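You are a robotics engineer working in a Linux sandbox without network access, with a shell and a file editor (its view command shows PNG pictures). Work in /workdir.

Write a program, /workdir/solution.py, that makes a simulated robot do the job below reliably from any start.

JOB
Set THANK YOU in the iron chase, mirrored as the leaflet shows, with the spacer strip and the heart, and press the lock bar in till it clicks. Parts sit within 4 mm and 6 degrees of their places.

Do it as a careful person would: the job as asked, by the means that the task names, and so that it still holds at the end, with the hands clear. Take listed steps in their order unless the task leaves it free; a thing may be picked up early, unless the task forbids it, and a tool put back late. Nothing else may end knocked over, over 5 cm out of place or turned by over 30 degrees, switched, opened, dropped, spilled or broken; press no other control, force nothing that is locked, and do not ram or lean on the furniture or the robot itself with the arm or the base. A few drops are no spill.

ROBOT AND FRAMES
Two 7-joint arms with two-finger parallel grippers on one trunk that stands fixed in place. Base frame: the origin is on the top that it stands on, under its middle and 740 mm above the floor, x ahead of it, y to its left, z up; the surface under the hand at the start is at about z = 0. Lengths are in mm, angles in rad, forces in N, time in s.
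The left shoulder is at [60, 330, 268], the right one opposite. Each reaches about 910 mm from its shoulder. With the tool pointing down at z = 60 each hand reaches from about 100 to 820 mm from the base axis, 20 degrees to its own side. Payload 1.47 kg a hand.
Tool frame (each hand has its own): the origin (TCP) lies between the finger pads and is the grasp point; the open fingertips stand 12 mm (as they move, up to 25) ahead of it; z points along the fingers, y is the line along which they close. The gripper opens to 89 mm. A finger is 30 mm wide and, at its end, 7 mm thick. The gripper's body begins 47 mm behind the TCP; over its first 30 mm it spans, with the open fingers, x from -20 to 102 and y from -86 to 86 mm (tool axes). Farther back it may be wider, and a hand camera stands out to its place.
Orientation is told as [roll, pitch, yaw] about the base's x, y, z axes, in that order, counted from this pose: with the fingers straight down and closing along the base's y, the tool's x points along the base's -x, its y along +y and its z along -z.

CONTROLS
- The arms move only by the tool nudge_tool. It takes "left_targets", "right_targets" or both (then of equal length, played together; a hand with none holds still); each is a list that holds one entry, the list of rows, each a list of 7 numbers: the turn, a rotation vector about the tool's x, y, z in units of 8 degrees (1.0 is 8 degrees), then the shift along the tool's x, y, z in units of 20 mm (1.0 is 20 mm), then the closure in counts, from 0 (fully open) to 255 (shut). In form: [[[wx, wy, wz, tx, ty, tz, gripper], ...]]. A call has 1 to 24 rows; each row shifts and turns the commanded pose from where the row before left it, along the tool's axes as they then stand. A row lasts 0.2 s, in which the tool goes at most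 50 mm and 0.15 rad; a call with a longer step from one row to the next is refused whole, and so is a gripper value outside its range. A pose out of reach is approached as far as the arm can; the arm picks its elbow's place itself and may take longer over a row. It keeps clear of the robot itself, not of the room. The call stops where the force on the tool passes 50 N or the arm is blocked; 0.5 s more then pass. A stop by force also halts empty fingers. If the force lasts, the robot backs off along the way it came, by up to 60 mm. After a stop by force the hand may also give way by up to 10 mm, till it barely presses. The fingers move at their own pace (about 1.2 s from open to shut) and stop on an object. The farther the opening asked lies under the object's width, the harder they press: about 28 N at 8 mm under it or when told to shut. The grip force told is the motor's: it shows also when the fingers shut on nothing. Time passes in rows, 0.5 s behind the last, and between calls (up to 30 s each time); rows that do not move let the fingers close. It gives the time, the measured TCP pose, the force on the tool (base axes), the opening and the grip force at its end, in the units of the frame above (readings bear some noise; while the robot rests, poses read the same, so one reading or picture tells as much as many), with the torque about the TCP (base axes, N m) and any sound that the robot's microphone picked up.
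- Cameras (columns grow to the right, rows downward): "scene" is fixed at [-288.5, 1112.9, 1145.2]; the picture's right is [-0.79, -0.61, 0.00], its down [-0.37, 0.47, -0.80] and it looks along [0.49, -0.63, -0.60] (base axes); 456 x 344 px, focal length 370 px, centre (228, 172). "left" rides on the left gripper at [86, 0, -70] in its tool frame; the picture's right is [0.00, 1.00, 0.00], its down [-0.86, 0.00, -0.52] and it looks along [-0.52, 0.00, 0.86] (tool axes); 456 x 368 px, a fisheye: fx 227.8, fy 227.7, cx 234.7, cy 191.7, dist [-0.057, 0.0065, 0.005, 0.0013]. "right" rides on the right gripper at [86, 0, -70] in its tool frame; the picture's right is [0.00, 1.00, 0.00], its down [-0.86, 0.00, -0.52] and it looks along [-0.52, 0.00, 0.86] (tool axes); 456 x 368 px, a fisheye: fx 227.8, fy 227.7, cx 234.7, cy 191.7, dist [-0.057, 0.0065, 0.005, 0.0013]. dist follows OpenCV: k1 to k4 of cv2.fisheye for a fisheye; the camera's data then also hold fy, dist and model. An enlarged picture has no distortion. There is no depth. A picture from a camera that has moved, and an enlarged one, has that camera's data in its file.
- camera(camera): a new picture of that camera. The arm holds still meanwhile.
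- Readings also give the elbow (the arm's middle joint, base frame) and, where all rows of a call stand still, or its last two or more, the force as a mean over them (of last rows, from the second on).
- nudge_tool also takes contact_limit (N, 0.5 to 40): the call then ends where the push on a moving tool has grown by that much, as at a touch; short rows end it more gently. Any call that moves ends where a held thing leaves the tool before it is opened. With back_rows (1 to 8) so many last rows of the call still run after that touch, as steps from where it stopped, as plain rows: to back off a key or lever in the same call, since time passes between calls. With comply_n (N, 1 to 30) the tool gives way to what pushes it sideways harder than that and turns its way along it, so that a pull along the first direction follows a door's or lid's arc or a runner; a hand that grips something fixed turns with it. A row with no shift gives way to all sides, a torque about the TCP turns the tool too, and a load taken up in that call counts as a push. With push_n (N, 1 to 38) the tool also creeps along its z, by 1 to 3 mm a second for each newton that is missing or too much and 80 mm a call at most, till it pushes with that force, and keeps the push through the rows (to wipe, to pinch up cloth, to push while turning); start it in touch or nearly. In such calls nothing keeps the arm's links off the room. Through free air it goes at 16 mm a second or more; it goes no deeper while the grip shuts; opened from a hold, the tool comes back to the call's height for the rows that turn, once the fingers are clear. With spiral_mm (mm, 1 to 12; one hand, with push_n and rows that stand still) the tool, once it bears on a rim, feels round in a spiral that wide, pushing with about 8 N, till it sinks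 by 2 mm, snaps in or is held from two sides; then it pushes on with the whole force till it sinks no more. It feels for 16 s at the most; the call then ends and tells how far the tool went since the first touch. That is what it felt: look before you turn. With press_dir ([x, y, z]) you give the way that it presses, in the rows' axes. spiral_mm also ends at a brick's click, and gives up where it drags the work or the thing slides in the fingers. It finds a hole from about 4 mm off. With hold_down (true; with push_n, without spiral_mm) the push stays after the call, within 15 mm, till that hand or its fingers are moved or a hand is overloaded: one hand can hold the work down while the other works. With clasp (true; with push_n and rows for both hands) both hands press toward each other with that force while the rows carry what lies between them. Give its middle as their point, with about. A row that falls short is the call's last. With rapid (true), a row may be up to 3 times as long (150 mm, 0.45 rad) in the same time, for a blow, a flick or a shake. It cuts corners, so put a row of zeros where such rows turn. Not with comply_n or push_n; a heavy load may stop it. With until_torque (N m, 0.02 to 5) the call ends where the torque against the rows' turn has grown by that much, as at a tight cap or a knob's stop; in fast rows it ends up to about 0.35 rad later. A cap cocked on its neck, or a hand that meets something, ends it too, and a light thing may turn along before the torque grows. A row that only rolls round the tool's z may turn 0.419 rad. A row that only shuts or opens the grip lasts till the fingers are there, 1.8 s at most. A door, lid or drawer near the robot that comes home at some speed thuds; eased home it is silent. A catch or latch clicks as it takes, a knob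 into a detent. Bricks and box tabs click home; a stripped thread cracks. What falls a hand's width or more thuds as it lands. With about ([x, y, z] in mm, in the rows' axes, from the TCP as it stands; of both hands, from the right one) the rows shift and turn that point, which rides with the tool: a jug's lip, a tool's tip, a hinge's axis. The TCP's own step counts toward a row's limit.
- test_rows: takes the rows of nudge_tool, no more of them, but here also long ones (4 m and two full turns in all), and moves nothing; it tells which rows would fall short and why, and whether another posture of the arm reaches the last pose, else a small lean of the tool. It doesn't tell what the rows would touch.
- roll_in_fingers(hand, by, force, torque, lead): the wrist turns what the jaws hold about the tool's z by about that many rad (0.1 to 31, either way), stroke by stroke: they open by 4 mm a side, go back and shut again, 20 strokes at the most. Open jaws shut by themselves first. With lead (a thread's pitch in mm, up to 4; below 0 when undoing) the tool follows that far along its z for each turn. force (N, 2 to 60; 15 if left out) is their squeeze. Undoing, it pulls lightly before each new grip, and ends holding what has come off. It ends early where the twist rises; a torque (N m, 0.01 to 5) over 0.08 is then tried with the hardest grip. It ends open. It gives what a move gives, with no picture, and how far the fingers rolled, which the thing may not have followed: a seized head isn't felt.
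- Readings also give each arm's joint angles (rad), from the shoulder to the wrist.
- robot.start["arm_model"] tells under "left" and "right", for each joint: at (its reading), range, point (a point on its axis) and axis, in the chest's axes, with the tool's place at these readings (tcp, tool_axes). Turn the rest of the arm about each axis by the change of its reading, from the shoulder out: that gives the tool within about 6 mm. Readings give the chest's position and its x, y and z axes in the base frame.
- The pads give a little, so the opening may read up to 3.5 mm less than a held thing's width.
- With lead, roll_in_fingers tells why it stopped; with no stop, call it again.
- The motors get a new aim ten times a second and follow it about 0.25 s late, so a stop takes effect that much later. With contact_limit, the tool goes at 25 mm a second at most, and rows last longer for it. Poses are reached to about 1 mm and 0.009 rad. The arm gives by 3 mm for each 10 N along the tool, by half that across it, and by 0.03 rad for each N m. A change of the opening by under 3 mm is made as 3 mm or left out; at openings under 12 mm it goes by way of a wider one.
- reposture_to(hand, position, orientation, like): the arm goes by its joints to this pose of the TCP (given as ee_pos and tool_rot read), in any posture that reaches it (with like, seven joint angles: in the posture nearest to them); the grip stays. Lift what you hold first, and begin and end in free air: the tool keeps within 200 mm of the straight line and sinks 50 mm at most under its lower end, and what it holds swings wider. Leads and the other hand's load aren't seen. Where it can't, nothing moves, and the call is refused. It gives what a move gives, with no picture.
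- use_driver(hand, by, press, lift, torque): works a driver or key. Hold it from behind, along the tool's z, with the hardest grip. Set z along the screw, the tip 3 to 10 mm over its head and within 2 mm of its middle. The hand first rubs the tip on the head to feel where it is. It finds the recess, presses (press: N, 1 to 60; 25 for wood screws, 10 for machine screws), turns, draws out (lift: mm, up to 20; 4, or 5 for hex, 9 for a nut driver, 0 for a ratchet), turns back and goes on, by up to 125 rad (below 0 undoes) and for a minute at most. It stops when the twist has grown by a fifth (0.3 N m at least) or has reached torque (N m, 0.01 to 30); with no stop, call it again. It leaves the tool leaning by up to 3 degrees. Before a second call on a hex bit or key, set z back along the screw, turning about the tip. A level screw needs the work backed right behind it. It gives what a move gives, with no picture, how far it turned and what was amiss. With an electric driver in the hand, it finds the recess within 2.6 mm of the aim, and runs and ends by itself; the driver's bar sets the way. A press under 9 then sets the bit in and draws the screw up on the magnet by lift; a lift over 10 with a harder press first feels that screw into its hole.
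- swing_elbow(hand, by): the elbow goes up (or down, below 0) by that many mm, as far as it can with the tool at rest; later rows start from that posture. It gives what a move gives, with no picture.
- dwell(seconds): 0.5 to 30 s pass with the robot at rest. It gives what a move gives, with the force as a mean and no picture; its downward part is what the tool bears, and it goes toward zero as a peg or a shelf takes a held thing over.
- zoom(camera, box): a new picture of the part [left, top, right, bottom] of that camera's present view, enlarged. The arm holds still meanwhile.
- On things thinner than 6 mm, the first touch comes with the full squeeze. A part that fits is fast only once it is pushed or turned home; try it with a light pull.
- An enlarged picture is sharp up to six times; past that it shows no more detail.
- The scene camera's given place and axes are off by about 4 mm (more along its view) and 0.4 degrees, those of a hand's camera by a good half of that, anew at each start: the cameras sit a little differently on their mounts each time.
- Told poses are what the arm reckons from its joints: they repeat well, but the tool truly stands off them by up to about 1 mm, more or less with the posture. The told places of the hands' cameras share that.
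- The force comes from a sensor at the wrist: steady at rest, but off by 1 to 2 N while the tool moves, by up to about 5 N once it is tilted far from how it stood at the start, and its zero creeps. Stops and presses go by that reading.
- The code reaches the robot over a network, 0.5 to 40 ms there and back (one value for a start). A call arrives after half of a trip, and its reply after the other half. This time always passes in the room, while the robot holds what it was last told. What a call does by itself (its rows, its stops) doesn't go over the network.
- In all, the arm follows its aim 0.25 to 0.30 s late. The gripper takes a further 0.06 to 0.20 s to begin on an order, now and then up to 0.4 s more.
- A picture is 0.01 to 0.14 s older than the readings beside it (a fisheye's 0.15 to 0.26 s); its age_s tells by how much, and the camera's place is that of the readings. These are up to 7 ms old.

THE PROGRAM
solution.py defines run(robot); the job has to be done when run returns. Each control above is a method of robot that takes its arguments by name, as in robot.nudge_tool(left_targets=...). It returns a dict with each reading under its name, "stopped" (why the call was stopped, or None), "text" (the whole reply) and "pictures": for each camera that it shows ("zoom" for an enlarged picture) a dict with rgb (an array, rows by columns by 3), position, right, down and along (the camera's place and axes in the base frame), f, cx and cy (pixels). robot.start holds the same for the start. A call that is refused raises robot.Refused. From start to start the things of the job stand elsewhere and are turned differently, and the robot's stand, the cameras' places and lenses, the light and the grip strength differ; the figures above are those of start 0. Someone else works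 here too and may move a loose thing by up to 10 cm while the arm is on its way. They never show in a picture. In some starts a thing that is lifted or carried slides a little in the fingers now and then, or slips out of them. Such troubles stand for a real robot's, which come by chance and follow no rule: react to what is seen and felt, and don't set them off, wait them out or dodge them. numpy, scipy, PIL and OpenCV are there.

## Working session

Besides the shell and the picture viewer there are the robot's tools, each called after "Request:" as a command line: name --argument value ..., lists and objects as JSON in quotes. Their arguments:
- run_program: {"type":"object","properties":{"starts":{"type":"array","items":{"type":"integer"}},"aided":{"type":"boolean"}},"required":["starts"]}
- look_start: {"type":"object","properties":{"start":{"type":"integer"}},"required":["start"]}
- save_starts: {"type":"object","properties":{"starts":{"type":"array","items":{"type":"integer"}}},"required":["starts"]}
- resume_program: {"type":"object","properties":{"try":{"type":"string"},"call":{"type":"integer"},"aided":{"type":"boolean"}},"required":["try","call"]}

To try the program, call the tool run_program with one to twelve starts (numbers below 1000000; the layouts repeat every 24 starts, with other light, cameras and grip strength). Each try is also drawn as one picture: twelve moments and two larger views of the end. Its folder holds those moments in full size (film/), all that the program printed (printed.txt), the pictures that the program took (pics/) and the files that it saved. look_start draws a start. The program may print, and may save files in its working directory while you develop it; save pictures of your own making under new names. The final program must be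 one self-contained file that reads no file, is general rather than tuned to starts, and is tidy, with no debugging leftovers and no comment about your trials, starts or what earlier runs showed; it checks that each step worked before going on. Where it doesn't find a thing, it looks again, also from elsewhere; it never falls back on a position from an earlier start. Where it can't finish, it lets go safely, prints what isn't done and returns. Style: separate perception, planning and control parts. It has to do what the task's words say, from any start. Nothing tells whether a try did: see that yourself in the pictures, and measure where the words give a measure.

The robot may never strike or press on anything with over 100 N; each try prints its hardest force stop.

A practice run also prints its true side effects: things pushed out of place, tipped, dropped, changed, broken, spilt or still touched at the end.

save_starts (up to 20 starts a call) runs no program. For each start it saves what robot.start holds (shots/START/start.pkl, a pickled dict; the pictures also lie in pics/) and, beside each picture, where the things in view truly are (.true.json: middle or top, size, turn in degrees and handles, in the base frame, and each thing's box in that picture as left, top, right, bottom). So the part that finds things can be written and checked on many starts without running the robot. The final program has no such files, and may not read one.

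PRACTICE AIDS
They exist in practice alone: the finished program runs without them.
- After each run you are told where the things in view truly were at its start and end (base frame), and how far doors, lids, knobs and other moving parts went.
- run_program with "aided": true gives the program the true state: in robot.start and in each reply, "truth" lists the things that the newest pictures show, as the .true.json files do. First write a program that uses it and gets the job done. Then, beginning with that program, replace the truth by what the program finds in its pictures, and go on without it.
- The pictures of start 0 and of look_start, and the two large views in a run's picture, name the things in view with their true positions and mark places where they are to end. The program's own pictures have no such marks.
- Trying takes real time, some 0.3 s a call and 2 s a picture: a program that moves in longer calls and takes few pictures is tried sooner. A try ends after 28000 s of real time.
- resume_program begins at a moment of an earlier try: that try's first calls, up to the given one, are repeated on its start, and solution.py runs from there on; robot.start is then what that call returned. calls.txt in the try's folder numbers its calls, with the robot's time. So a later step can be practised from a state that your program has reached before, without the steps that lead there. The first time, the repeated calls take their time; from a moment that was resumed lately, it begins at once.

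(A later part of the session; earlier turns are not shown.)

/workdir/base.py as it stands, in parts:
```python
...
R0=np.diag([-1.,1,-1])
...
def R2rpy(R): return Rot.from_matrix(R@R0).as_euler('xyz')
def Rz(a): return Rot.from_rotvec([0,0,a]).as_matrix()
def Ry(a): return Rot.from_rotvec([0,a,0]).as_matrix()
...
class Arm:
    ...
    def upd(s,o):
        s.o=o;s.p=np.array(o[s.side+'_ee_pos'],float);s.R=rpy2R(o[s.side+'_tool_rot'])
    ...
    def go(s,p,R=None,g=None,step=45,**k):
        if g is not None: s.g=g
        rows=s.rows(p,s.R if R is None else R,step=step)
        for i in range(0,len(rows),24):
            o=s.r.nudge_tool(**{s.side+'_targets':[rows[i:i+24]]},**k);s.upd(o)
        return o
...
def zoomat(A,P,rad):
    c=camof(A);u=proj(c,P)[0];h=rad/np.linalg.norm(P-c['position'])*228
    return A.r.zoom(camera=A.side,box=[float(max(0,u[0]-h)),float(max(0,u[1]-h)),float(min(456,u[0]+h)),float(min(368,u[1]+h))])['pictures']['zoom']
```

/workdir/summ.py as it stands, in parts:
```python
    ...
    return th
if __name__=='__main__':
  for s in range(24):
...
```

Request:
run_program --starts '[0]'

```text
start 0: the program ran to its end; ended at 12 s after 21 calls; force stops 0; side effects: none; picture: runs/004_start0/film.png
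truly, at the start (base frame, mm): iron chase middle [295.0, 150.0, 18.0], turned -90.0 degrees; letter t block middle [494.0, 337.0, 20.0], turned -112.0 degrees; letter h block middle [349.0, -5.0, 20.0], turned -102.0 degrees; letter a block middle [195.0, 473.0, 16.0], turned -158.0 degrees; letter n block middle [137.0, 35.0, 12.0], turned -172.0 degrees; letter k block middle [221.0, 561.0, 20.0], turned 134.0 degrees; letter y block middle [339.0, 359.0, 20.0], turned -84.0 degrees; letter o block middle [416.0, 303.0, 20.0], turned -75.0 degrees; letter u block middle [238.0, -94.0, 20.0], turned -6.0 degrees; heart block middle [357.0, -91.0, 20.0], turned -75.0 degrees; spacer strip middle [207.0, 305.0, 17.0], turned 158.0 degrees; lock bar middle [399.0, 413.0, 16.0], turned 89.0 degrees; letter l block middle [360.0, 510.0, 20.0], turned -100.0 degrees; green work mat middle [360.0, 150.0, 4.0], turned -90.0 degrees; letter e block middle [275.0, 370.0, 20.0], turned -86.0 degrees; wood type leaflet middle [634.0, 340.0, 133.0], turned -90.0 degrees
truly, at the end (base frame, mm): iron chase middle [295.0, 150.0, 18.0], turned -90.0 degrees; letter t block middle [494.0, 337.0, 20.0], turned -112.0 degrees; letter h block middle [349.0, -5.0, 20.0], turned -102.0 degrees; letter a block middle [195.0, 473.0, 16.0], turned -158.0 degrees; letter n block middle [137.0, 35.0, 12.0], turned -172.0 degrees; letter k block middle [221.0, 561.0, 20.0], turned 134.0 degrees; letter y block middle [339.0, 359.0, 20.0], turned -84.0 degrees; letter o block middle [416.0, 303.0, 20.0], turned -75.0 degrees; letter u block middle [238.0, -94.0, 20.0], turned -6.0 degrees; heart block middle [357.0, -91.0, 20.0], turned -75.0 degrees; spacer strip middle [207.0, 305.0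, 17.0], turned 158.0 degrees; lock bar middle [399.0, 413.0, 16.0], turned 89.0 degrees; letter e block middle [275.0, 370.0, 20.0], turned -86.0 degrees; green work mat middle [360.0, 150.0, 4.0], turned -90.0 degrees; letter l block middle [360.0, 510.0, 20.0], turned -100.0 degrees; wood type leaflet middle [634.0, 340.0, 133.0], turned -90.0 degrees
time_s: 7.8
left_ee_pos: [300.3, 150.7, 90.5]
left_tool_rot: [-0.002, 0.002, 0.178]
left_wrist_force: [-0.1, -0.1, -0.2]
left_torque: [0.01, -0.01, 0.01]
left_width: 88.8
left_finger_force: 0.1
left_joint angles: [-0.688, -1.299, 1.316, 2.702, 1.227, 1.431, 3.06]
left_elbow: [-123.1, 113.9, 360.0]
left hand out of reach, approached as far as the arm can: row 1 (row 1: the arm would meet the robot's body; short by 0.0 mm and 0.14 rad)
right_ee_pos: [349.7, -199.6, 329.7]
right_tool_rot: [0.0, 0.0, 0.0]
right_wrist_force: [-0.3, 0.3, 0.0]
right_torque: [-0.05, -0.04, 0.0]
right_width: 88.8
right_finger_force: 0.1
right_joint angles: [0.642, -0.559, -0.162, 2.253, -0.087, 1.442, -2.627]
right_elbow: [-24.1, -404.0, 544.1]
left joints allow a turn about the tool's z of: [6.283, 0.0]
chest position: [-0.1, 0.2, 268.0]
chest axes: [[1.0, 0.0, 0.0], [0.0, 1.0, 0.0], [0.0, 0.0, 1.0]]
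```

```bash
cd /workdir; cat > mont.py <<'E'
import cv2,numpy as np,glob,sys
def mont(fs,out='m1.png',cols=4,size=456):
    ims=[]
    for x in fs:
        im=cv2.imread(x) if isinstance(x,str) else x
        s=size/max(im.shape[:2]);im=cv2.resize(im,None,fx=s,fy=s,interpolation=cv2.INTER_AREA if s<1 else cv2.INTER_CUBIC)
        c=np.zeros((size,size,3),np.uint8);c[:im.shape[0],:im.shape[1]]=im[:size,:size]
        if isinstance(x,str): cv2.putText(c,x.split('/')[-1][:-4],(3,14),0,.5,(0,255,255),1)
        ims.append(c)
    while len(ims)%cols: ims.append(ims[0]*0)
    cv2.imwrite(out,np.vstack([np.hstack(ims[i:i+cols]) for i in range(0,len(ims),cols)]))
if __name__=='__main__':
    mont(sys.argv[3:],cols=int(sys.argv[1]),size=int(sys.argv[2]))
E
python3 mont.py 4 456 $(ls -d runs/* | tail -1)/pics/*zoom.png
```

```text
(no output)
```

View /workdir/m1.png

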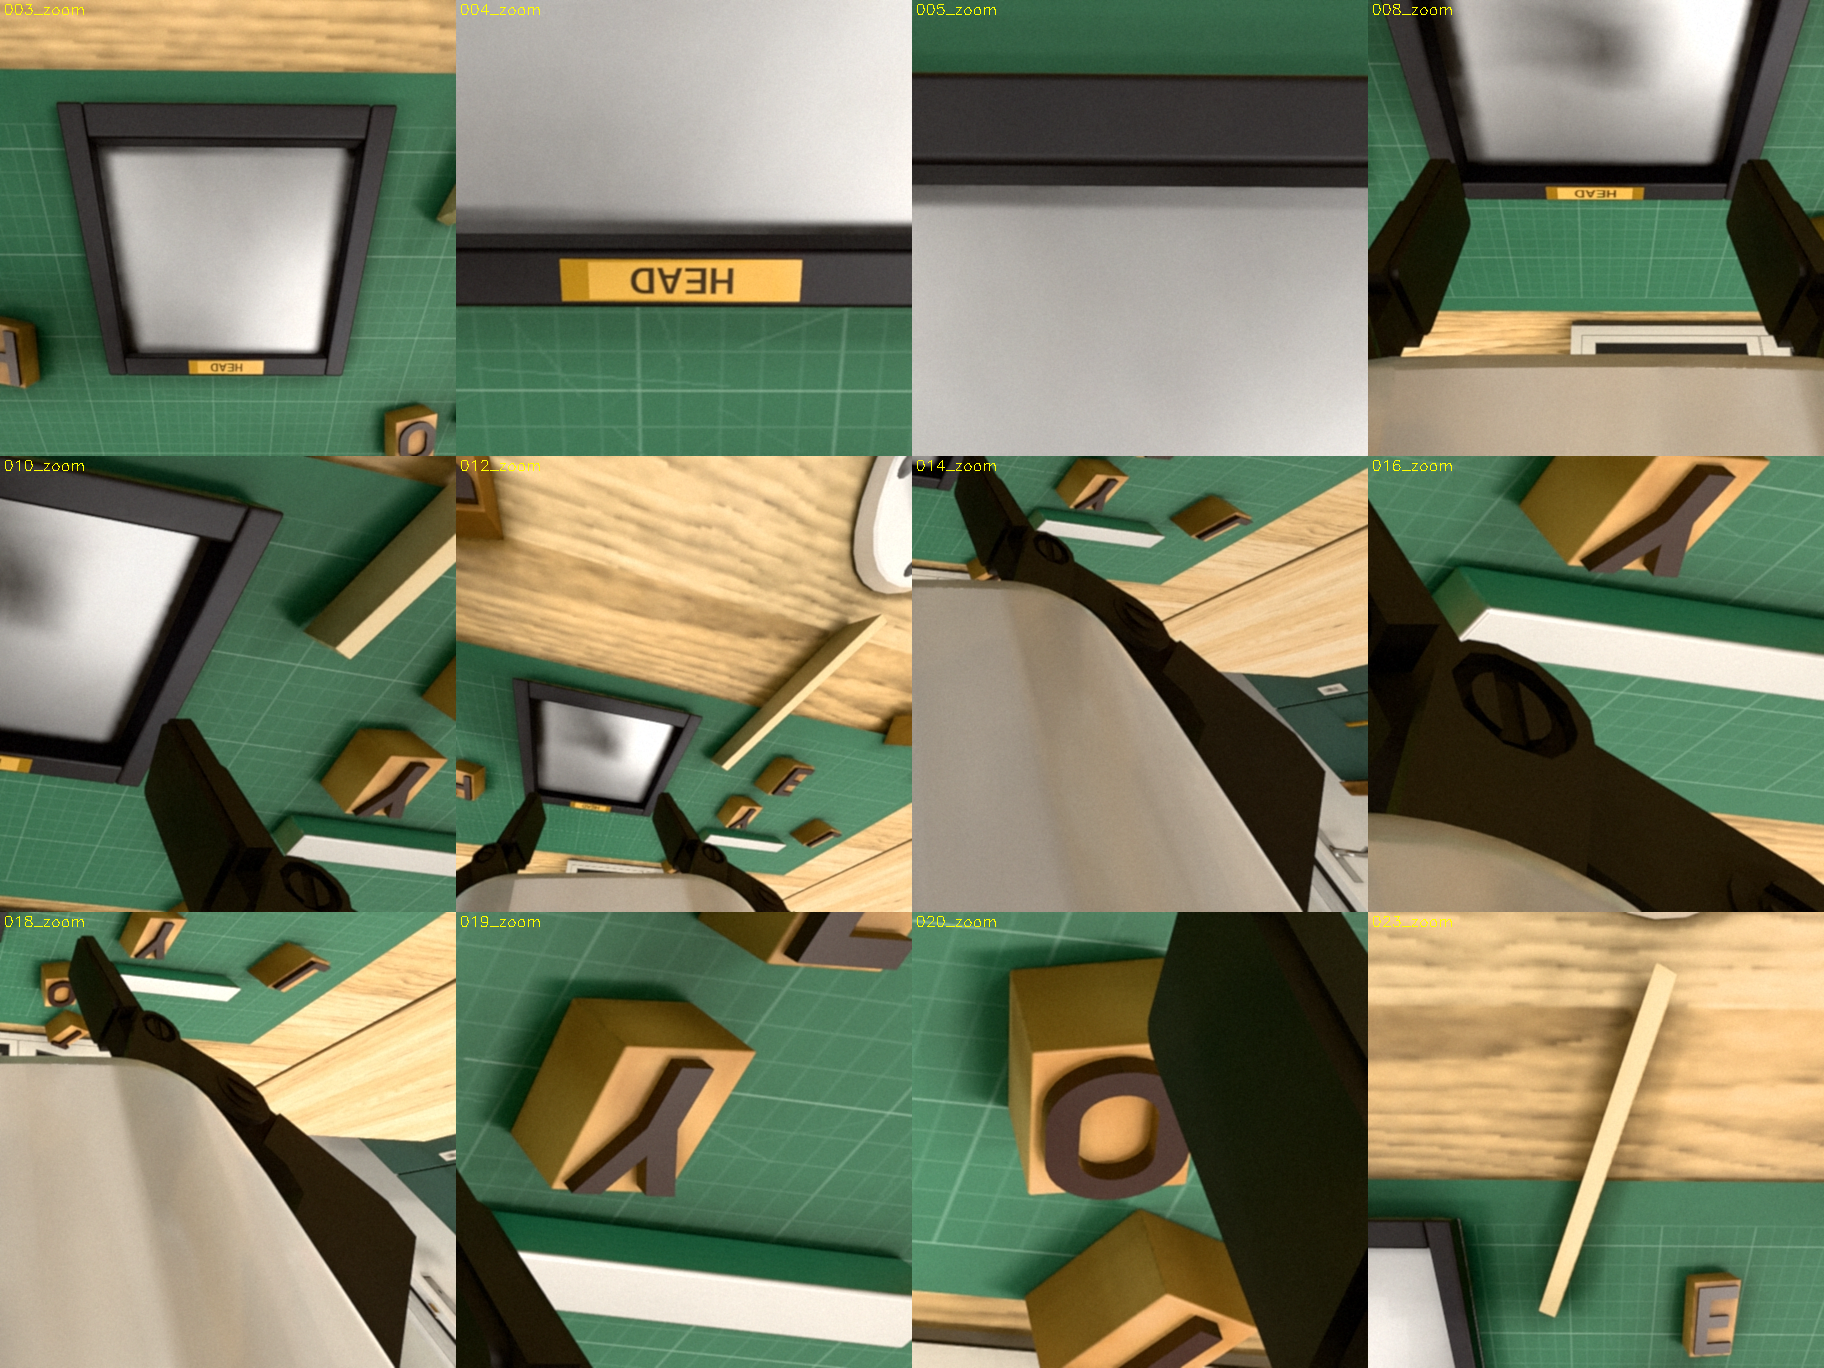

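```bash
cd /workdir; cat > kin0.py <<'E'
import pickle,numpy as np
from scipy.spatial.transform import Rotation as Rot
np.set_printoptions(precision=3,suppress=True,linewidth=150)
for s in (0,6,21):
  d=pickle.load(open(f'shots/{s}/start.pkl','rb'))
  for side in ('left','right'):
    m=d['arm_model'][side]
    R=np.eye(3);t=np.zeros(3);pts=[];ax=[]
    for q,p,a in zip(m['at'],m['point'],m['axis']):
        p=np.array(p);a=np.array(a)/np.linalg.norm(a)
        pts.append(R@p+t);ax.append(R@a)
        Q=Rot.from_rotvec(-q*a).as_matrix()
        t=R@(p-Q@p)+t;R=R@Q
    print(s,side,np.round(m['at'],2))
    if s==0: print(np.c_[np.array(pts),np.array(ax)]);
    print(R@m['tcp']+t,(R@np.array(m['tool_axes']).T).round(3).tolist())
E
python3 kin0.py; cat runs/004_start0/calls.txt | head -30
```

```text
0 left [-0.79 -0.36  0.24  2.11  0.08  1.39  2.56]
[[ 60.    330.      0.      0.      0.     -1.   ]
 [ 60.    330.      0.      0.      1.      0.   ]
 [ 59.975 329.964 292.985   0.      0.     -1.   ]
 [112.453 329.999 293.092   0.      1.     -0.   ]
 [ 34.934 330.053 635.63    0.     -0.     -1.   ]
 [ 34.934 330.053 635.63   -0.      1.      0.   ]
 [-41.036 330.004 732.647   0.      0.     -1.   ]]
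[-40.995 329.968 882.449] [[-1.0, -0.0, -0.0], [0.0, -1.0, -0.0], [-0.0, -0.0, 1.0]]
0 right [ 0.83  0.13  0.06  1.55 -0.01  1.46 -2.25]
[[  60.    -330.       0.       0.       0.       1.   ]
 [  60.    -330.       0.       0.       1.       0.   ]
 [  59.967 -330.02   293.039    0.       0.       1.   ]
 [ 112.5   -329.992  293.058    0.       1.      -0.   ]
 [  35.014 -330.061  635.567    0.       0.       1.   ]
 [  35.014 -330.061  635.567    0.       1.      -0.   ]
 [ -41.024 -330.014  732.595    0.       0.       1.   ]]
[ -41.042 -330.014  882.395] [[-1.0, 0.0, 0.0], [-0.0, -1.0, 0.0], [0.0, 0.0, 1.0]]
6 left [ 0.7   0.32  0.12  1.51 -0.04  1.32 -2.32]
[-40.97  329.944 882.278] [[-1.0, 0.0, -0.0], [-0.0, -1.0, 0.0], [-0.0, 0.0, 1.0]]
6 right [-1.   -0.63  0.54  2.23  0.3   1.47  2.55]
[ -40.92  -330.111  882.301] [[-1.0, -0.0, -0.0], [0.0, -1.0, -0.0], [-0.0, -0.0, 1.0]]
21 left [-1.2  -0.27 -0.04  2.05 -0.01  1.36  1.9 ]
[-40.932 330.048 882.397] [[-1.0, 0.0, 0.0], [-0.0, -1.0, 0.0], [0.0, 0.0, 1.0]]
21 right [-0.72  0.73  1.06  1.41 -0.64  1.37 -2.78]
[ -41.108 -330.109  882.364] [[-1.0, 0.0, 0.0], [-0.0, -1.0, -0.0], [0.0, -0.0, 1.0]]
1 2.1 s nudge_tool
2 4.7 s nudge_tool
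3 4.7 s zoom
4 4.7 s zoom
5 4.8 s zoom
6 5.9 s nudge_tool
7 6.0 s zoom
8 7.0 s nudge_tool
9 7.0 s zoom
10 7.8 s nudge_tool
11 7.8 s zoom
12 8.6 s nudge_tool
13 8.6 s zoom
14 9.4 s nudge_tool
15 9.4 s zoom
16 10.4 s nudge_tool
17 10.4 s zoom
18 10.4 s zoom
19 10.4 s zoom
20 11.6 s nudge_tool
21 11.7 s zoom
```

```bash
cd /workdir; cat >> base.py <<'E'
class Kin:
    def __init__(s,m,chest):
        R=np.eye(3);t=np.zeros(3);s.P=[];s.A=[]
        for q,p,a in zip(m['at'],m['point'],m['axis']):
            p=np.array(p);a=np.array(a)/np.linalg.norm(a)
            s.P.append(R@p+t+chest);a0=R@a;s.A.append(np.round(a0))
            Q=Rot.from_rotvec(-q*a).as_matrix();t=R@(p-Q@p)+t;R=R@Q
        s.tcp=R@m['tcp']+t+chest;s.Rt=np.round(R@np.array(m['tool_axes']).T);s.lim=np.array(m['range']);s.sg=s.A[0][2]
    def fk(s,q):
        R=np.eye(3);t=np.zeros(3);P=[];A=[]
        for qi,p,a in zip(q,s.P,s.A):
            P.append(R@p+t);A.append(R@a);Q=cv2.Rodrigues(a*qi)[0];t=R@(p-Q@p)+t;R=R@Q
        return R@s.tcp+t,R@s.Rt,np.array(P),np.array(A)
    def ik(s,p,R,q3=0.):
        d=p-s.P[0];az=np.arctan2(d[1],d[0]);yaw=np.arctan2(-R[1,0],-R[0,0])
        q7=(az-yaw)%(2*np.pi)-np.pi
        q=np.array([s.sg*az,0,q3,2.,0,1.1,s.sg*q7]);fr=[0,1,3,4,5,6]
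        for i in range(60):
            t,Q,P,A=s.fk(q);e=np.r_[(p-t)/300,cv2.Rodrigues(R@Q.T)[0].ravel()]
            if np.abs(e).max()<1e-4:break
            J=np.r_[np.cross(A,t-P).T/300,A.T][:,fr]
            dq=np.linalg.solve(J.T@J+1e-3*np.eye(6),J.T@e);q[fr]+=dq*min(1,.4/np.abs(dq).max())
        else: return None
        q=(q+np.pi)%(2*np.pi)-np.pi
        return q
def jump(A,p,R):
    K=Kin(A.r.start['arm_model'][A.side],np.array([0,0,268.]))
    q=K.ik(np.array(p,float),R)
    try:
        o=A.r.reposture_to(hand=A.side,position=[float(v) for v in p],orientation=[float(v) for v in R2rpy(R)],like=[float(v) for v in q]);A.upd(o)
        print('jump',np.round(p),np.round(q,2),'got',o[A.side+'_joint angles'],A.p,o['time_s'],o['stopped'])
        return o
    except A.r.Refused as e: print('refused',p,np.round(q,2),e)
E
cat base.py > solution.py; cat >> solution.py <<'E'
def look(A,P,yaw,h,rad,back=None):
    R=Rz(yaw)@R0
    p=np.array(P)+[0,0,h]-R@[86-(h*.3 if back is None else back),0,-70]
    if jump(A,p,R): zoomat(A,np.array(P,float),rad)
def run(robot):
    L=Arm(robot,'left');Rr=Arm(robot,'right')
    jump(Rr,[350,-300,330],Rz(np.pi)@R0)
    for yaw in (0,-np.pi/2,np.pi,np.pi/2):
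        look(L,[295,150,20],yaw,230,115)
        c=np.array([295,150,20.]);
        zoomat(L,c+Rz(yaw)@[60,60,0],30)
        zoomat(L,c+Rz(yaw)@[60,-60,0],30)
    for yaw in (np.pi,np.pi*.5,np.pi*1.5):
        look(L,[399,413,20],yaw,160,80,back=130)
        zoomat(L,np.array([410,413,16.]),30)
    # finger length by touch
    jump(L,[400,150,100],Rz(np.pi)@R0)
    for g in (0,60,120,160,200,230,255):
        o=L.go([400,150,40],Rz(np.pi)@R0,g=g);o=L.go([400,150,40]);o=L.go([400,150,40])
        robot.zoom(camera='left',box=[110,170,360,330])
        o=L.go([400,150,10],contact_limit=3,step=2)
        print(g,o['left_width'],L.p,o['left_wrist_force'],o['stopped'],o['time_s'])
        o=L.go([400,150,40])
    print(o['text'])
E
```

```text
(no output)
```

Request:
run_program --starts '[0]'

```text
start 0: the program ran to its end; ended at 74 s after 69 calls; force stops 0; side effects: none; picture: runs/005_start0/film.png
truly, at the start (base frame, mm): iron chase middle [295.0, 150.0, 18.0], turned -90.0 degrees; letter t block middle [494.0, 337.0, 20.0], turned -112.0 degrees; letter h block middle [349.0, -5.0, 20.0], turned -102.0 degrees; letter a block middle [195.0, 473.0, 16.0], turned -158.0 degrees; letter n block middle [137.0, 35.0, 12.0], turned -172.0 degrees; letter k block middle [221.0, 561.0, 20.0], turned 134.0 degrees; letter y block middle [339.0, 359.0, 20.0], turned -84.0 degrees; letter o block middle [416.0, 303.0, 20.0], turned -75.0 degrees; letter u block middle [238.0, -94.0, 20.0], turned -6.0 degrees; heart block middle [357.0, -91.0, 20.0], turned -75.0 degrees; spacer strip middle [207.0, 305.0, 17.0], turned 158.0 degrees; lock bar middle [399.0, 413.0, 16.0], turned 89.0 degrees; letter l block middle [360.0, 510.0, 20.0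], turned -100.0 degrees; green work mat middle [360.0, 150.0, 4.0], turned -90.0 degrees; letter e block middle [275.0, 370.0, 20.0], turned -86.0 degrees; wood type leaflet middle [634.0, 340.0, 133.0], turned -90.0 degrees
truly, at the end (base frame, mm): iron chase middle [295.0, 150.0, 18.0], turned -90.0 degrees; letter t block middle [494.0, 337.0, 20.0], turned -112.0 degrees; letter h block middle [349.0, -5.0, 20.0], turned -102.0 degrees; letter a block middle [195.0, 473.0, 16.0], turned -158.0 degrees; letter n block middle [137.0, 35.0, 12.0], turned -172.0 degrees; letter k block middle [221.0, 561.0, 20.0], turned 134.0 degrees; letter y block middle [339.0, 359.0, 20.0], turned -84.0 degrees; letter o block middle [416.0, 303.0, 20.0], turned -75.0 degrees; letter u block middle [238.0, -94.0, 20.0], turned -6.0 degrees; heart block middle [357.0, -91.0, 20.0], turned -75.0 degrees; spacer strip middle [207.0, 305.0, 17.0], turned 158.0 degrees; lock bar middle [399.0, 413.0, 16.0], turned 89.0 degrees; green work mat middle [360.0, 150.0, 4.0], turned -90.0 degrees; letter e block middle [275.0, 370.0, 20.0], turned -86.0 degrees; wood type leaflet middle [634.0, 340.0, 133.0], turned -90.0 degrees; letter l block middle [360.0, 510.0, 20.0], turned -100.0 degrees
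-0.16  0.    2.6   0.    0.71  1.21] got [-0.435, -0.164, 0.075, 2.594, 0.019, 0.712, 1.196] [399.2 457.5 110. ] 29.8 None
jump [400 150 100] [ 0.49 -0.07  0.    2.53  0.    0.68  0.49] got [0.473, -0.068, 0.01, 2.529, 0.003, 0.677, 0.483] [400.8 150.8  99.8] 32.4 None
0 88.8 [400.1 150.6  19.5] [-0.3, 0.0, 0.7] stopped in row 13 (left hand): the force on the tool changed by as much as was asked; the commanded pose now lies on the row's line, as far along as the tool got 38.9
60 68.0 [400.  150.3  26.5] [0.2, -0.2, 0.6] stopped in row 10 (left hand): the force on the tool changed by as much as was asked; the commanded pose now lies on the row's line, as far along as the tool got 45.1
120 46.8 [400.  149.7  30.3] [-0.5, 0.3, 1.0] stopped in row 8 (left hand): the force on the tool changed by as much as was asked; the commanded pose now lies on the row's line, as far along as the tool got 50.9
160 32.8 [400.2 150.4  31.8] [-0.1, 0.0, 0.5] stopped in row 7 (left hand): the force on the tool changed by as much as was asked; the commanded pose now lies on the row's line, as far along as the tool got 56.4
200 18.8 [399.6 150.5  32.5] [-0.3, 0.0, 0.8] stopped in row 6 (left hand): the force on the tool changed by as much as was asked; the commanded pose now lies on the row's line, as far along as the tool got 61.9
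230 8.0 [399.2 150.7  32.3] [-0.4, 0.2, 0.9] stopped in row 6 (left hand): the force on the tool changed by as much as was asked; the commanded pose now lies on the row's line, as far along as the tool got 67.3
255 0.0 [400.3 149.8  31.4] [-0.7, 0.1, 0.8] stopped in row 7 (left hand): the force on the tool changed by as much as was asked; the commanded pose now lies on the row's line, as far along as the tool got 72.8
time_s: 73.6
left_ee_pos: [400.0, 150.4, 39.8]
left_tool_rot: [-0.002, 0.0, 3.135]
left_wrist_force: [0.1, -0.1, 0.0]
left_torque: [0.03, 0.02, -0.01]
left_width: 0.0
left_finger_force: 23.1
left_joint angles: [0.459, 0.099, 0.026, 2.562, -0.01, 0.482, 0.487]
left_elbow: [132.0, 293.1, 553.9]
right_ee_pos: [349.8, -300.0, 329.9]
right_tool_rot: [-0.001, 0.002, -3.14]
right_wrist_force: [0.0, 0.2, 0.3]
right_torque: [-0.02, 0.0, 0.0]
right_width: 88.8
right_finger_force: 0.1
right_joint angles: [0.098, -0.642, 0.002, 2.314, 0.003, 1.468, 0.098]
right_elbow: [-73.0, -343.0, 534.0]
left joints allow a turn about the tool's z of: [3.491, -2.618]
chest position: [-0.1, 0.2, 268.0]
chest axes: [[1.0, 0.0, 0.0], [0.0, 1.0, 0.0], [0.0, 0.0, 1.0]]
```

```bash
cd /workdir; python3 mont.py 6 330 $(ls -d runs/* | tail -1)/pics/*zoom.png
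```

```text
(no output)
```

View /workdir/m1.png

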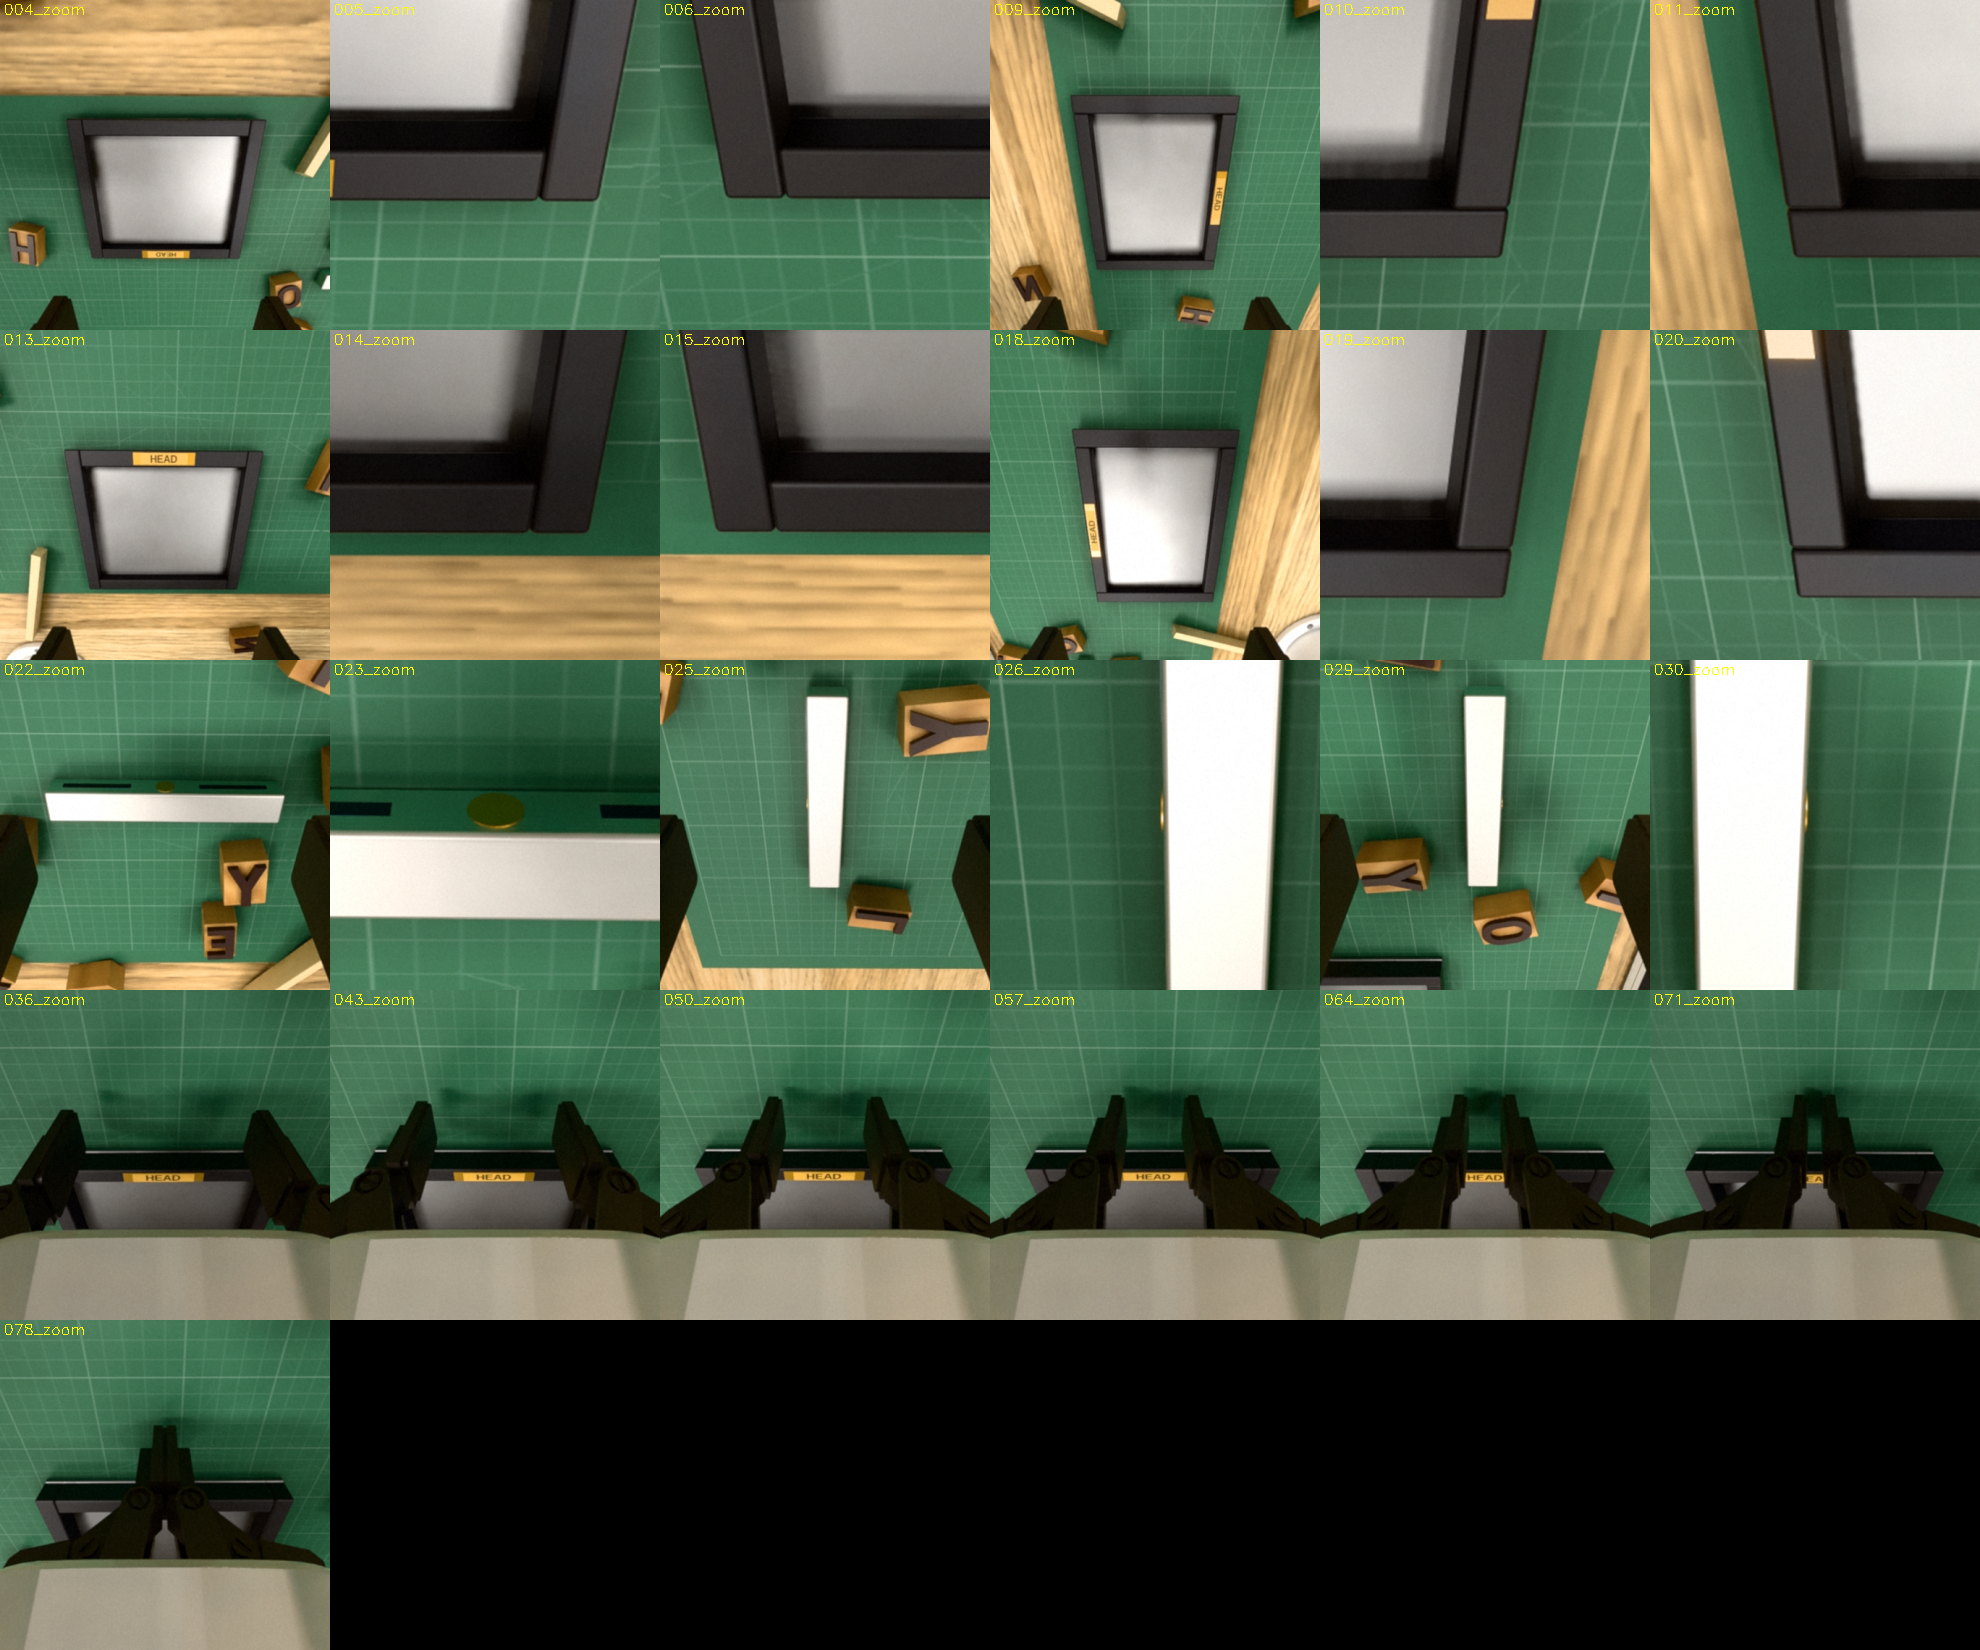

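```bash
cd /workdir; cat base.py > solution.py; cat >> solution.py <<'E'
import pickle
LOG=[]
def look(A,name,P,yaw,h,rad,back,pitch=0):
    R=Rz(yaw)@Ry(pitch)@R0
    p=np.array(P)+[0,0,h]+Rz(yaw)@[-back,0,0]-R@[86,0,-70]
    if jump(A,p,R):
        A.upd(A.r.dwell(seconds=.5))
        z=zoomat(A,np.array(P,float),rad);LOG.append((name,A.side,z,A.p,A.R))
def run(robot):
    L=Arm(robot,'left');Rr=Arm(robot,'right')
    T={t['name']:t for t in robot.start['truth']}
    print(robot.start['truth'][0])
    jump(Rr,[350,-400,330],Rz(np.pi)@R0)
    for A in (L,Rr):
      for yaw,h,back,pitch in ((-1.5,230,70,0),(np.pi,230,70,0),(1.5,230,70,0),(np.pi,330,0,.5),(2.2,200,150,-.2),(-2.2,200,150,-.2)):
        look(A,'chase',[295,150,20],yaw,h,115,back,pitch)
      for n,t in T.items():
        c=np.array(t['centre'])
        if not('block' in n or 'spacer' in n or 'bar' in n):continue
        mine=c[1]>100 and np.hypot(c[0]-60,c[1]-330)>170
        if mine!=(A is L):continue
        rad=36 if 'block' in n else 80
        az=np.arctan2(c[1]-(330 if A is L else -330),c[0]-60)
        look(A,n,c,az+np.pi,260,rad,0,.3)
        for dy in (-1.5,1.5): look(A,n,c,az+np.pi+dy,200,rad,130,0)
      jump(L,[250,650,330],Rz(np.pi)@R0)
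    pickle.dump((LOG,T),open('log.pkl','wb'))
E
```

```text
(no output)
```

Request:
run_program --starts '[0]' --aided true

```text
start 0: the program ran to its end; ended at 191 s after 148 calls; force stops 0; side effects: none; picture: runs/006_start0/film.png
truly, at the start (base frame, mm): iron chase middle [295.0, 150.0, 18.0], turned -90.0 degrees; letter t block middle [494.0, 337.0, 20.0], turned -112.0 degrees; letter h block middle [349.0, -5.0, 20.0], turned -102.0 degrees; letter a block middle [195.0, 473.0, 16.0], turned -158.0 degrees; letter n block middle [137.0, 35.0, 12.0], turned -172.0 degrees; letter k block middle [221.0, 561.0, 20.0], turned 134.0 degrees; letter y block middle [339.0, 359.0, 20.0], turned -84.0 degrees; letter o block middle [416.0, 303.0, 20.0], turned -75.0 degrees; letter u block middle [238.0, -94.0, 20.0], turned -6.0 degrees; heart block middle [357.0, -91.0, 20.0], turned -75.0 degrees; spacer strip middle [207.0, 305.0, 17.0], turned 158.0 degrees; lock bar middle [399.0, 413.0, 16.0], turned 89.0 degrees; letter l block middle [360.0, 510.0, 20.0], turned -100.0 degrees; green work mat middle [360.0, 150.0, 4.0], turned -90.0 degrees; letter e block middle [275.0, 370.0, 20.0], turned -86.0 degrees; wood type leaflet middle [634.0, 340.0, 133.0], turned -90.0 degrees
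truly, at the end (base frame, mm): iron chase middle [295.0, 150.0, 18.0], turned -90.0 degrees; letter t block middle [494.0, 337.0, 20.0], turned -112.0 degrees; letter h block middle [349.0, -5.0, 20.0], turned -102.0 degrees; letter a block middle [195.0, 473.0, 16.0], turned -158.0 degrees; letter n block middle [137.0, 35.0, 12.0], turned -172.0 degrees; letter k block middle [221.0, 561.0, 20.0], turned 134.0 degrees; letter y block middle [339.0, 359.0, 20.0], turned -84.0 degrees; letter o block middle [416.0, 303.0, 20.0], turned -75.0 degrees; letter u block middle [238.0, -94.0, 20.0], turned -6.0 degrees; heart block middle [357.0, -91.0, 20.0], turned -75.0 degrees; spacer strip middle [207.0, 305.0, 17.0], turned 158.0 degrees; lock bar middle [399.0, 413.0, 16.0], turned 89.0 degrees; letter e block middle [275.0, 370.0, 20.0], turned -86.0 degrees; green work mat middle [360.0, 150.0, 4.0], turned -90.0 degrees; letter l block middle [360.0, 510.0, 20.0], turned -100.0 degrees; wood type leaflet middle [634.0, 340.0, 133.0], turned -90.0 degrees
  1.33 0.03 1.4  0.14] got [1.059, 0.614, 0.042, 1.33, 0.007, 1.395, 0.155] [325.2 191.9 168.1] 137.5 None
jump [308. -51. 188.] [ 0.84 -0.48  0.    2.72 -0.    0.6   0.  ] got [0.836, -0.482, 0.009, 2.719, 0.007, 0.604, 0.0] [308.1 -50.9 188. ] 140.8 None
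jump [384. -32. 150.] [ 0.74  0.    0.    2.28 -0.    0.86  1.4 ] got [0.703, 0.005, 0.038, 2.272, 0.002, 0.866, 1.4] [384.3 -31.7 150.4] 144.2 None
jump [318.  26. 150.] [ 0.94  0.    0.    2.28  0.    0.86 -1.4 ] got [0.759, 0.002, 0.188, 2.278, -0.007, 0.86, -1.393] [317.7  27.  150.4] 149.2 None
jump [124. -25. 180.] [ 1.36 -0.75  0.    2.91 -0.    0.69  0.  ] got [1.347, -0.757, 0.023, 2.915, 0.021, 0.679, -0.014] [123.7 -24.9 179.5] 152.5 None
jump [181.  29. 142.] [ 1.25 -0.18  0.    2.5   0.    0.82  1.38] got [1.185, -0.178, 0.063, 2.498, 0.012, 0.822, 1.377] [180.   29.5 141.8] 155.9 None
jump [ 95.  47. 142.] [ 1.48 -0.18  0.    2.5  -0.    0.82 -1.38] got [1.473, -0.18, 0.009, 2.503, -0.002, 0.819, -1.379] [ 94.   47.  141.9] 160.8 None
jump [ 201. -143.  188.] [ 0.92 -1.26  0.    3.07 -0.    1.03  0.  ] got [0.915, -1.257, 0.01, 3.072, 0.017, 1.028, -0.012] [ 200.6 -142.8  187.5] 164.2 None
jump [ 275. -118.  150.] [ 0.78 -0.48  0.    2.73  0.    0.89  1.35] got [0.74, -0.483, 0.038, 2.735, 0.026, 0.888, 1.337] [ 274.7 -117.6  150. ] 167.5 None
jump [205. -65. 150.] [ 1.07 -0.48  0.    2.73  0.    0.89 -1.35] got [1.072, -0.482, 0.002, 2.733, 0.002, 0.89, -1.353] [204.1 -64.8 150. ] 172.3 None
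jump [ 309. -130.  188.] [ 0.68 -0.73  0.    2.87 -0.    0.7   0.  ] got [0.67, -0.724, 0.012, 2.869, 0.005, 0.7, 0.002] [ 308.9 -129.1  188. ] 175.7 None
jump [ 387. -123.  150.] [ 0.56 -0.17  0.    2.46  0.    0.85  1.39] got [0.557, -0.169, 0.009, 2.464, 0.003, 0.845, 1.388] [ 386.6 -122.8  150.2] 179.0 None
jump [332. -55. 150.] [ 0.79 -0.17  0.    2.46 -0.    0.85 -1.39] got [0.78, -0.169, 0.012, 2.466, 0.0, 0.841, -1.384] [331.7 -54.5 149.8] 183.9 None
refused [193.1359938  245.11126575 184.71170799] [ 1.34  0.25  0.    1.96 -0.    0.64  0.  ] it found no way there; nothing moved
jump [250. 298. 147.] [1.28 0.73 0.   1.23 0.   1.18 1.43] got [1.295, 0.73, -0.028, 1.23, 0.017, 1.182, 1.424] [250.1 298.9 146.6] 188.9 None
refused [164.94295825 317.9307865  147.        ] [ 1.41  0.73  0.    1.23  0.    1.18 -1.43] it found no way there; nothing moved
jump [250 650 330] [-1.03 -0.36  0.    2.11  0.    1.39 -1.03] got [-1.016, -0.36, -0.017, 2.108, -0.003, 1.395, -1.03] [249.9 650.3 329.7] 190.8 None
```

```bash
cd /workdir; d=$(ls -d runs/* | tail -1); ls $d; grep -c jump $d/printed.txt; grep refused $d/printed.txt; head -3 $d/printed.txt; python3 mont.py 9 220 $d/pics/*zoom.png
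```

```text
calls.txt
film
film.png
log.pkl
pics
printed.txt
solution.py
50
refused [152.80069831 428.29999895 183.71170799] [-0.81 -2.06  0.   -3.11  0.    1.73 -0.  ] it found no way there; nothing moved
refused [214.56451483 358.75618881 187.71170799] [-0.18 -1.87  0.   -3.12  0.    1.55 -0.  ] it found no way there; nothing moved
refused [193.1359938  245.11126575 184.71170799] [ 1.34  0.25  0.    1.96 -0.    0.64  0.  ] it found no way there; nothing moved
refused [164.94295825 317.9307865  147.        ] [ 1.41  0.73  0.    1.23  0.    1.18 -1.43] it found no way there; nothing moved
{'name': 'iron chase', 'centre': [295.0, 150.0, 18.0], 'size': [168.0, 136.0, 19.0], 'yaw': -90.0, 'tilt': 0, 'foot_top_z': [8.0, 27.0]}
jump [ 350 -400  330] [-0.24 -0.62  0.    2.3  -0.    1.46 -0.24] got [-0.211, -0.62, -0.019, 2.299, -0.01, 1.461, -0.222] [ 349.1 -400.1  330.2] 3.0 None
jump [296. 134. 180.] [ 0.69 -0.51  0.    2.66  0.    0.99  2.33] got [0.651, -0.515, 0.042, 2.663, 0.023, 0.995, 2.316] [295.7 133.9 179.7] 5.6 None
```

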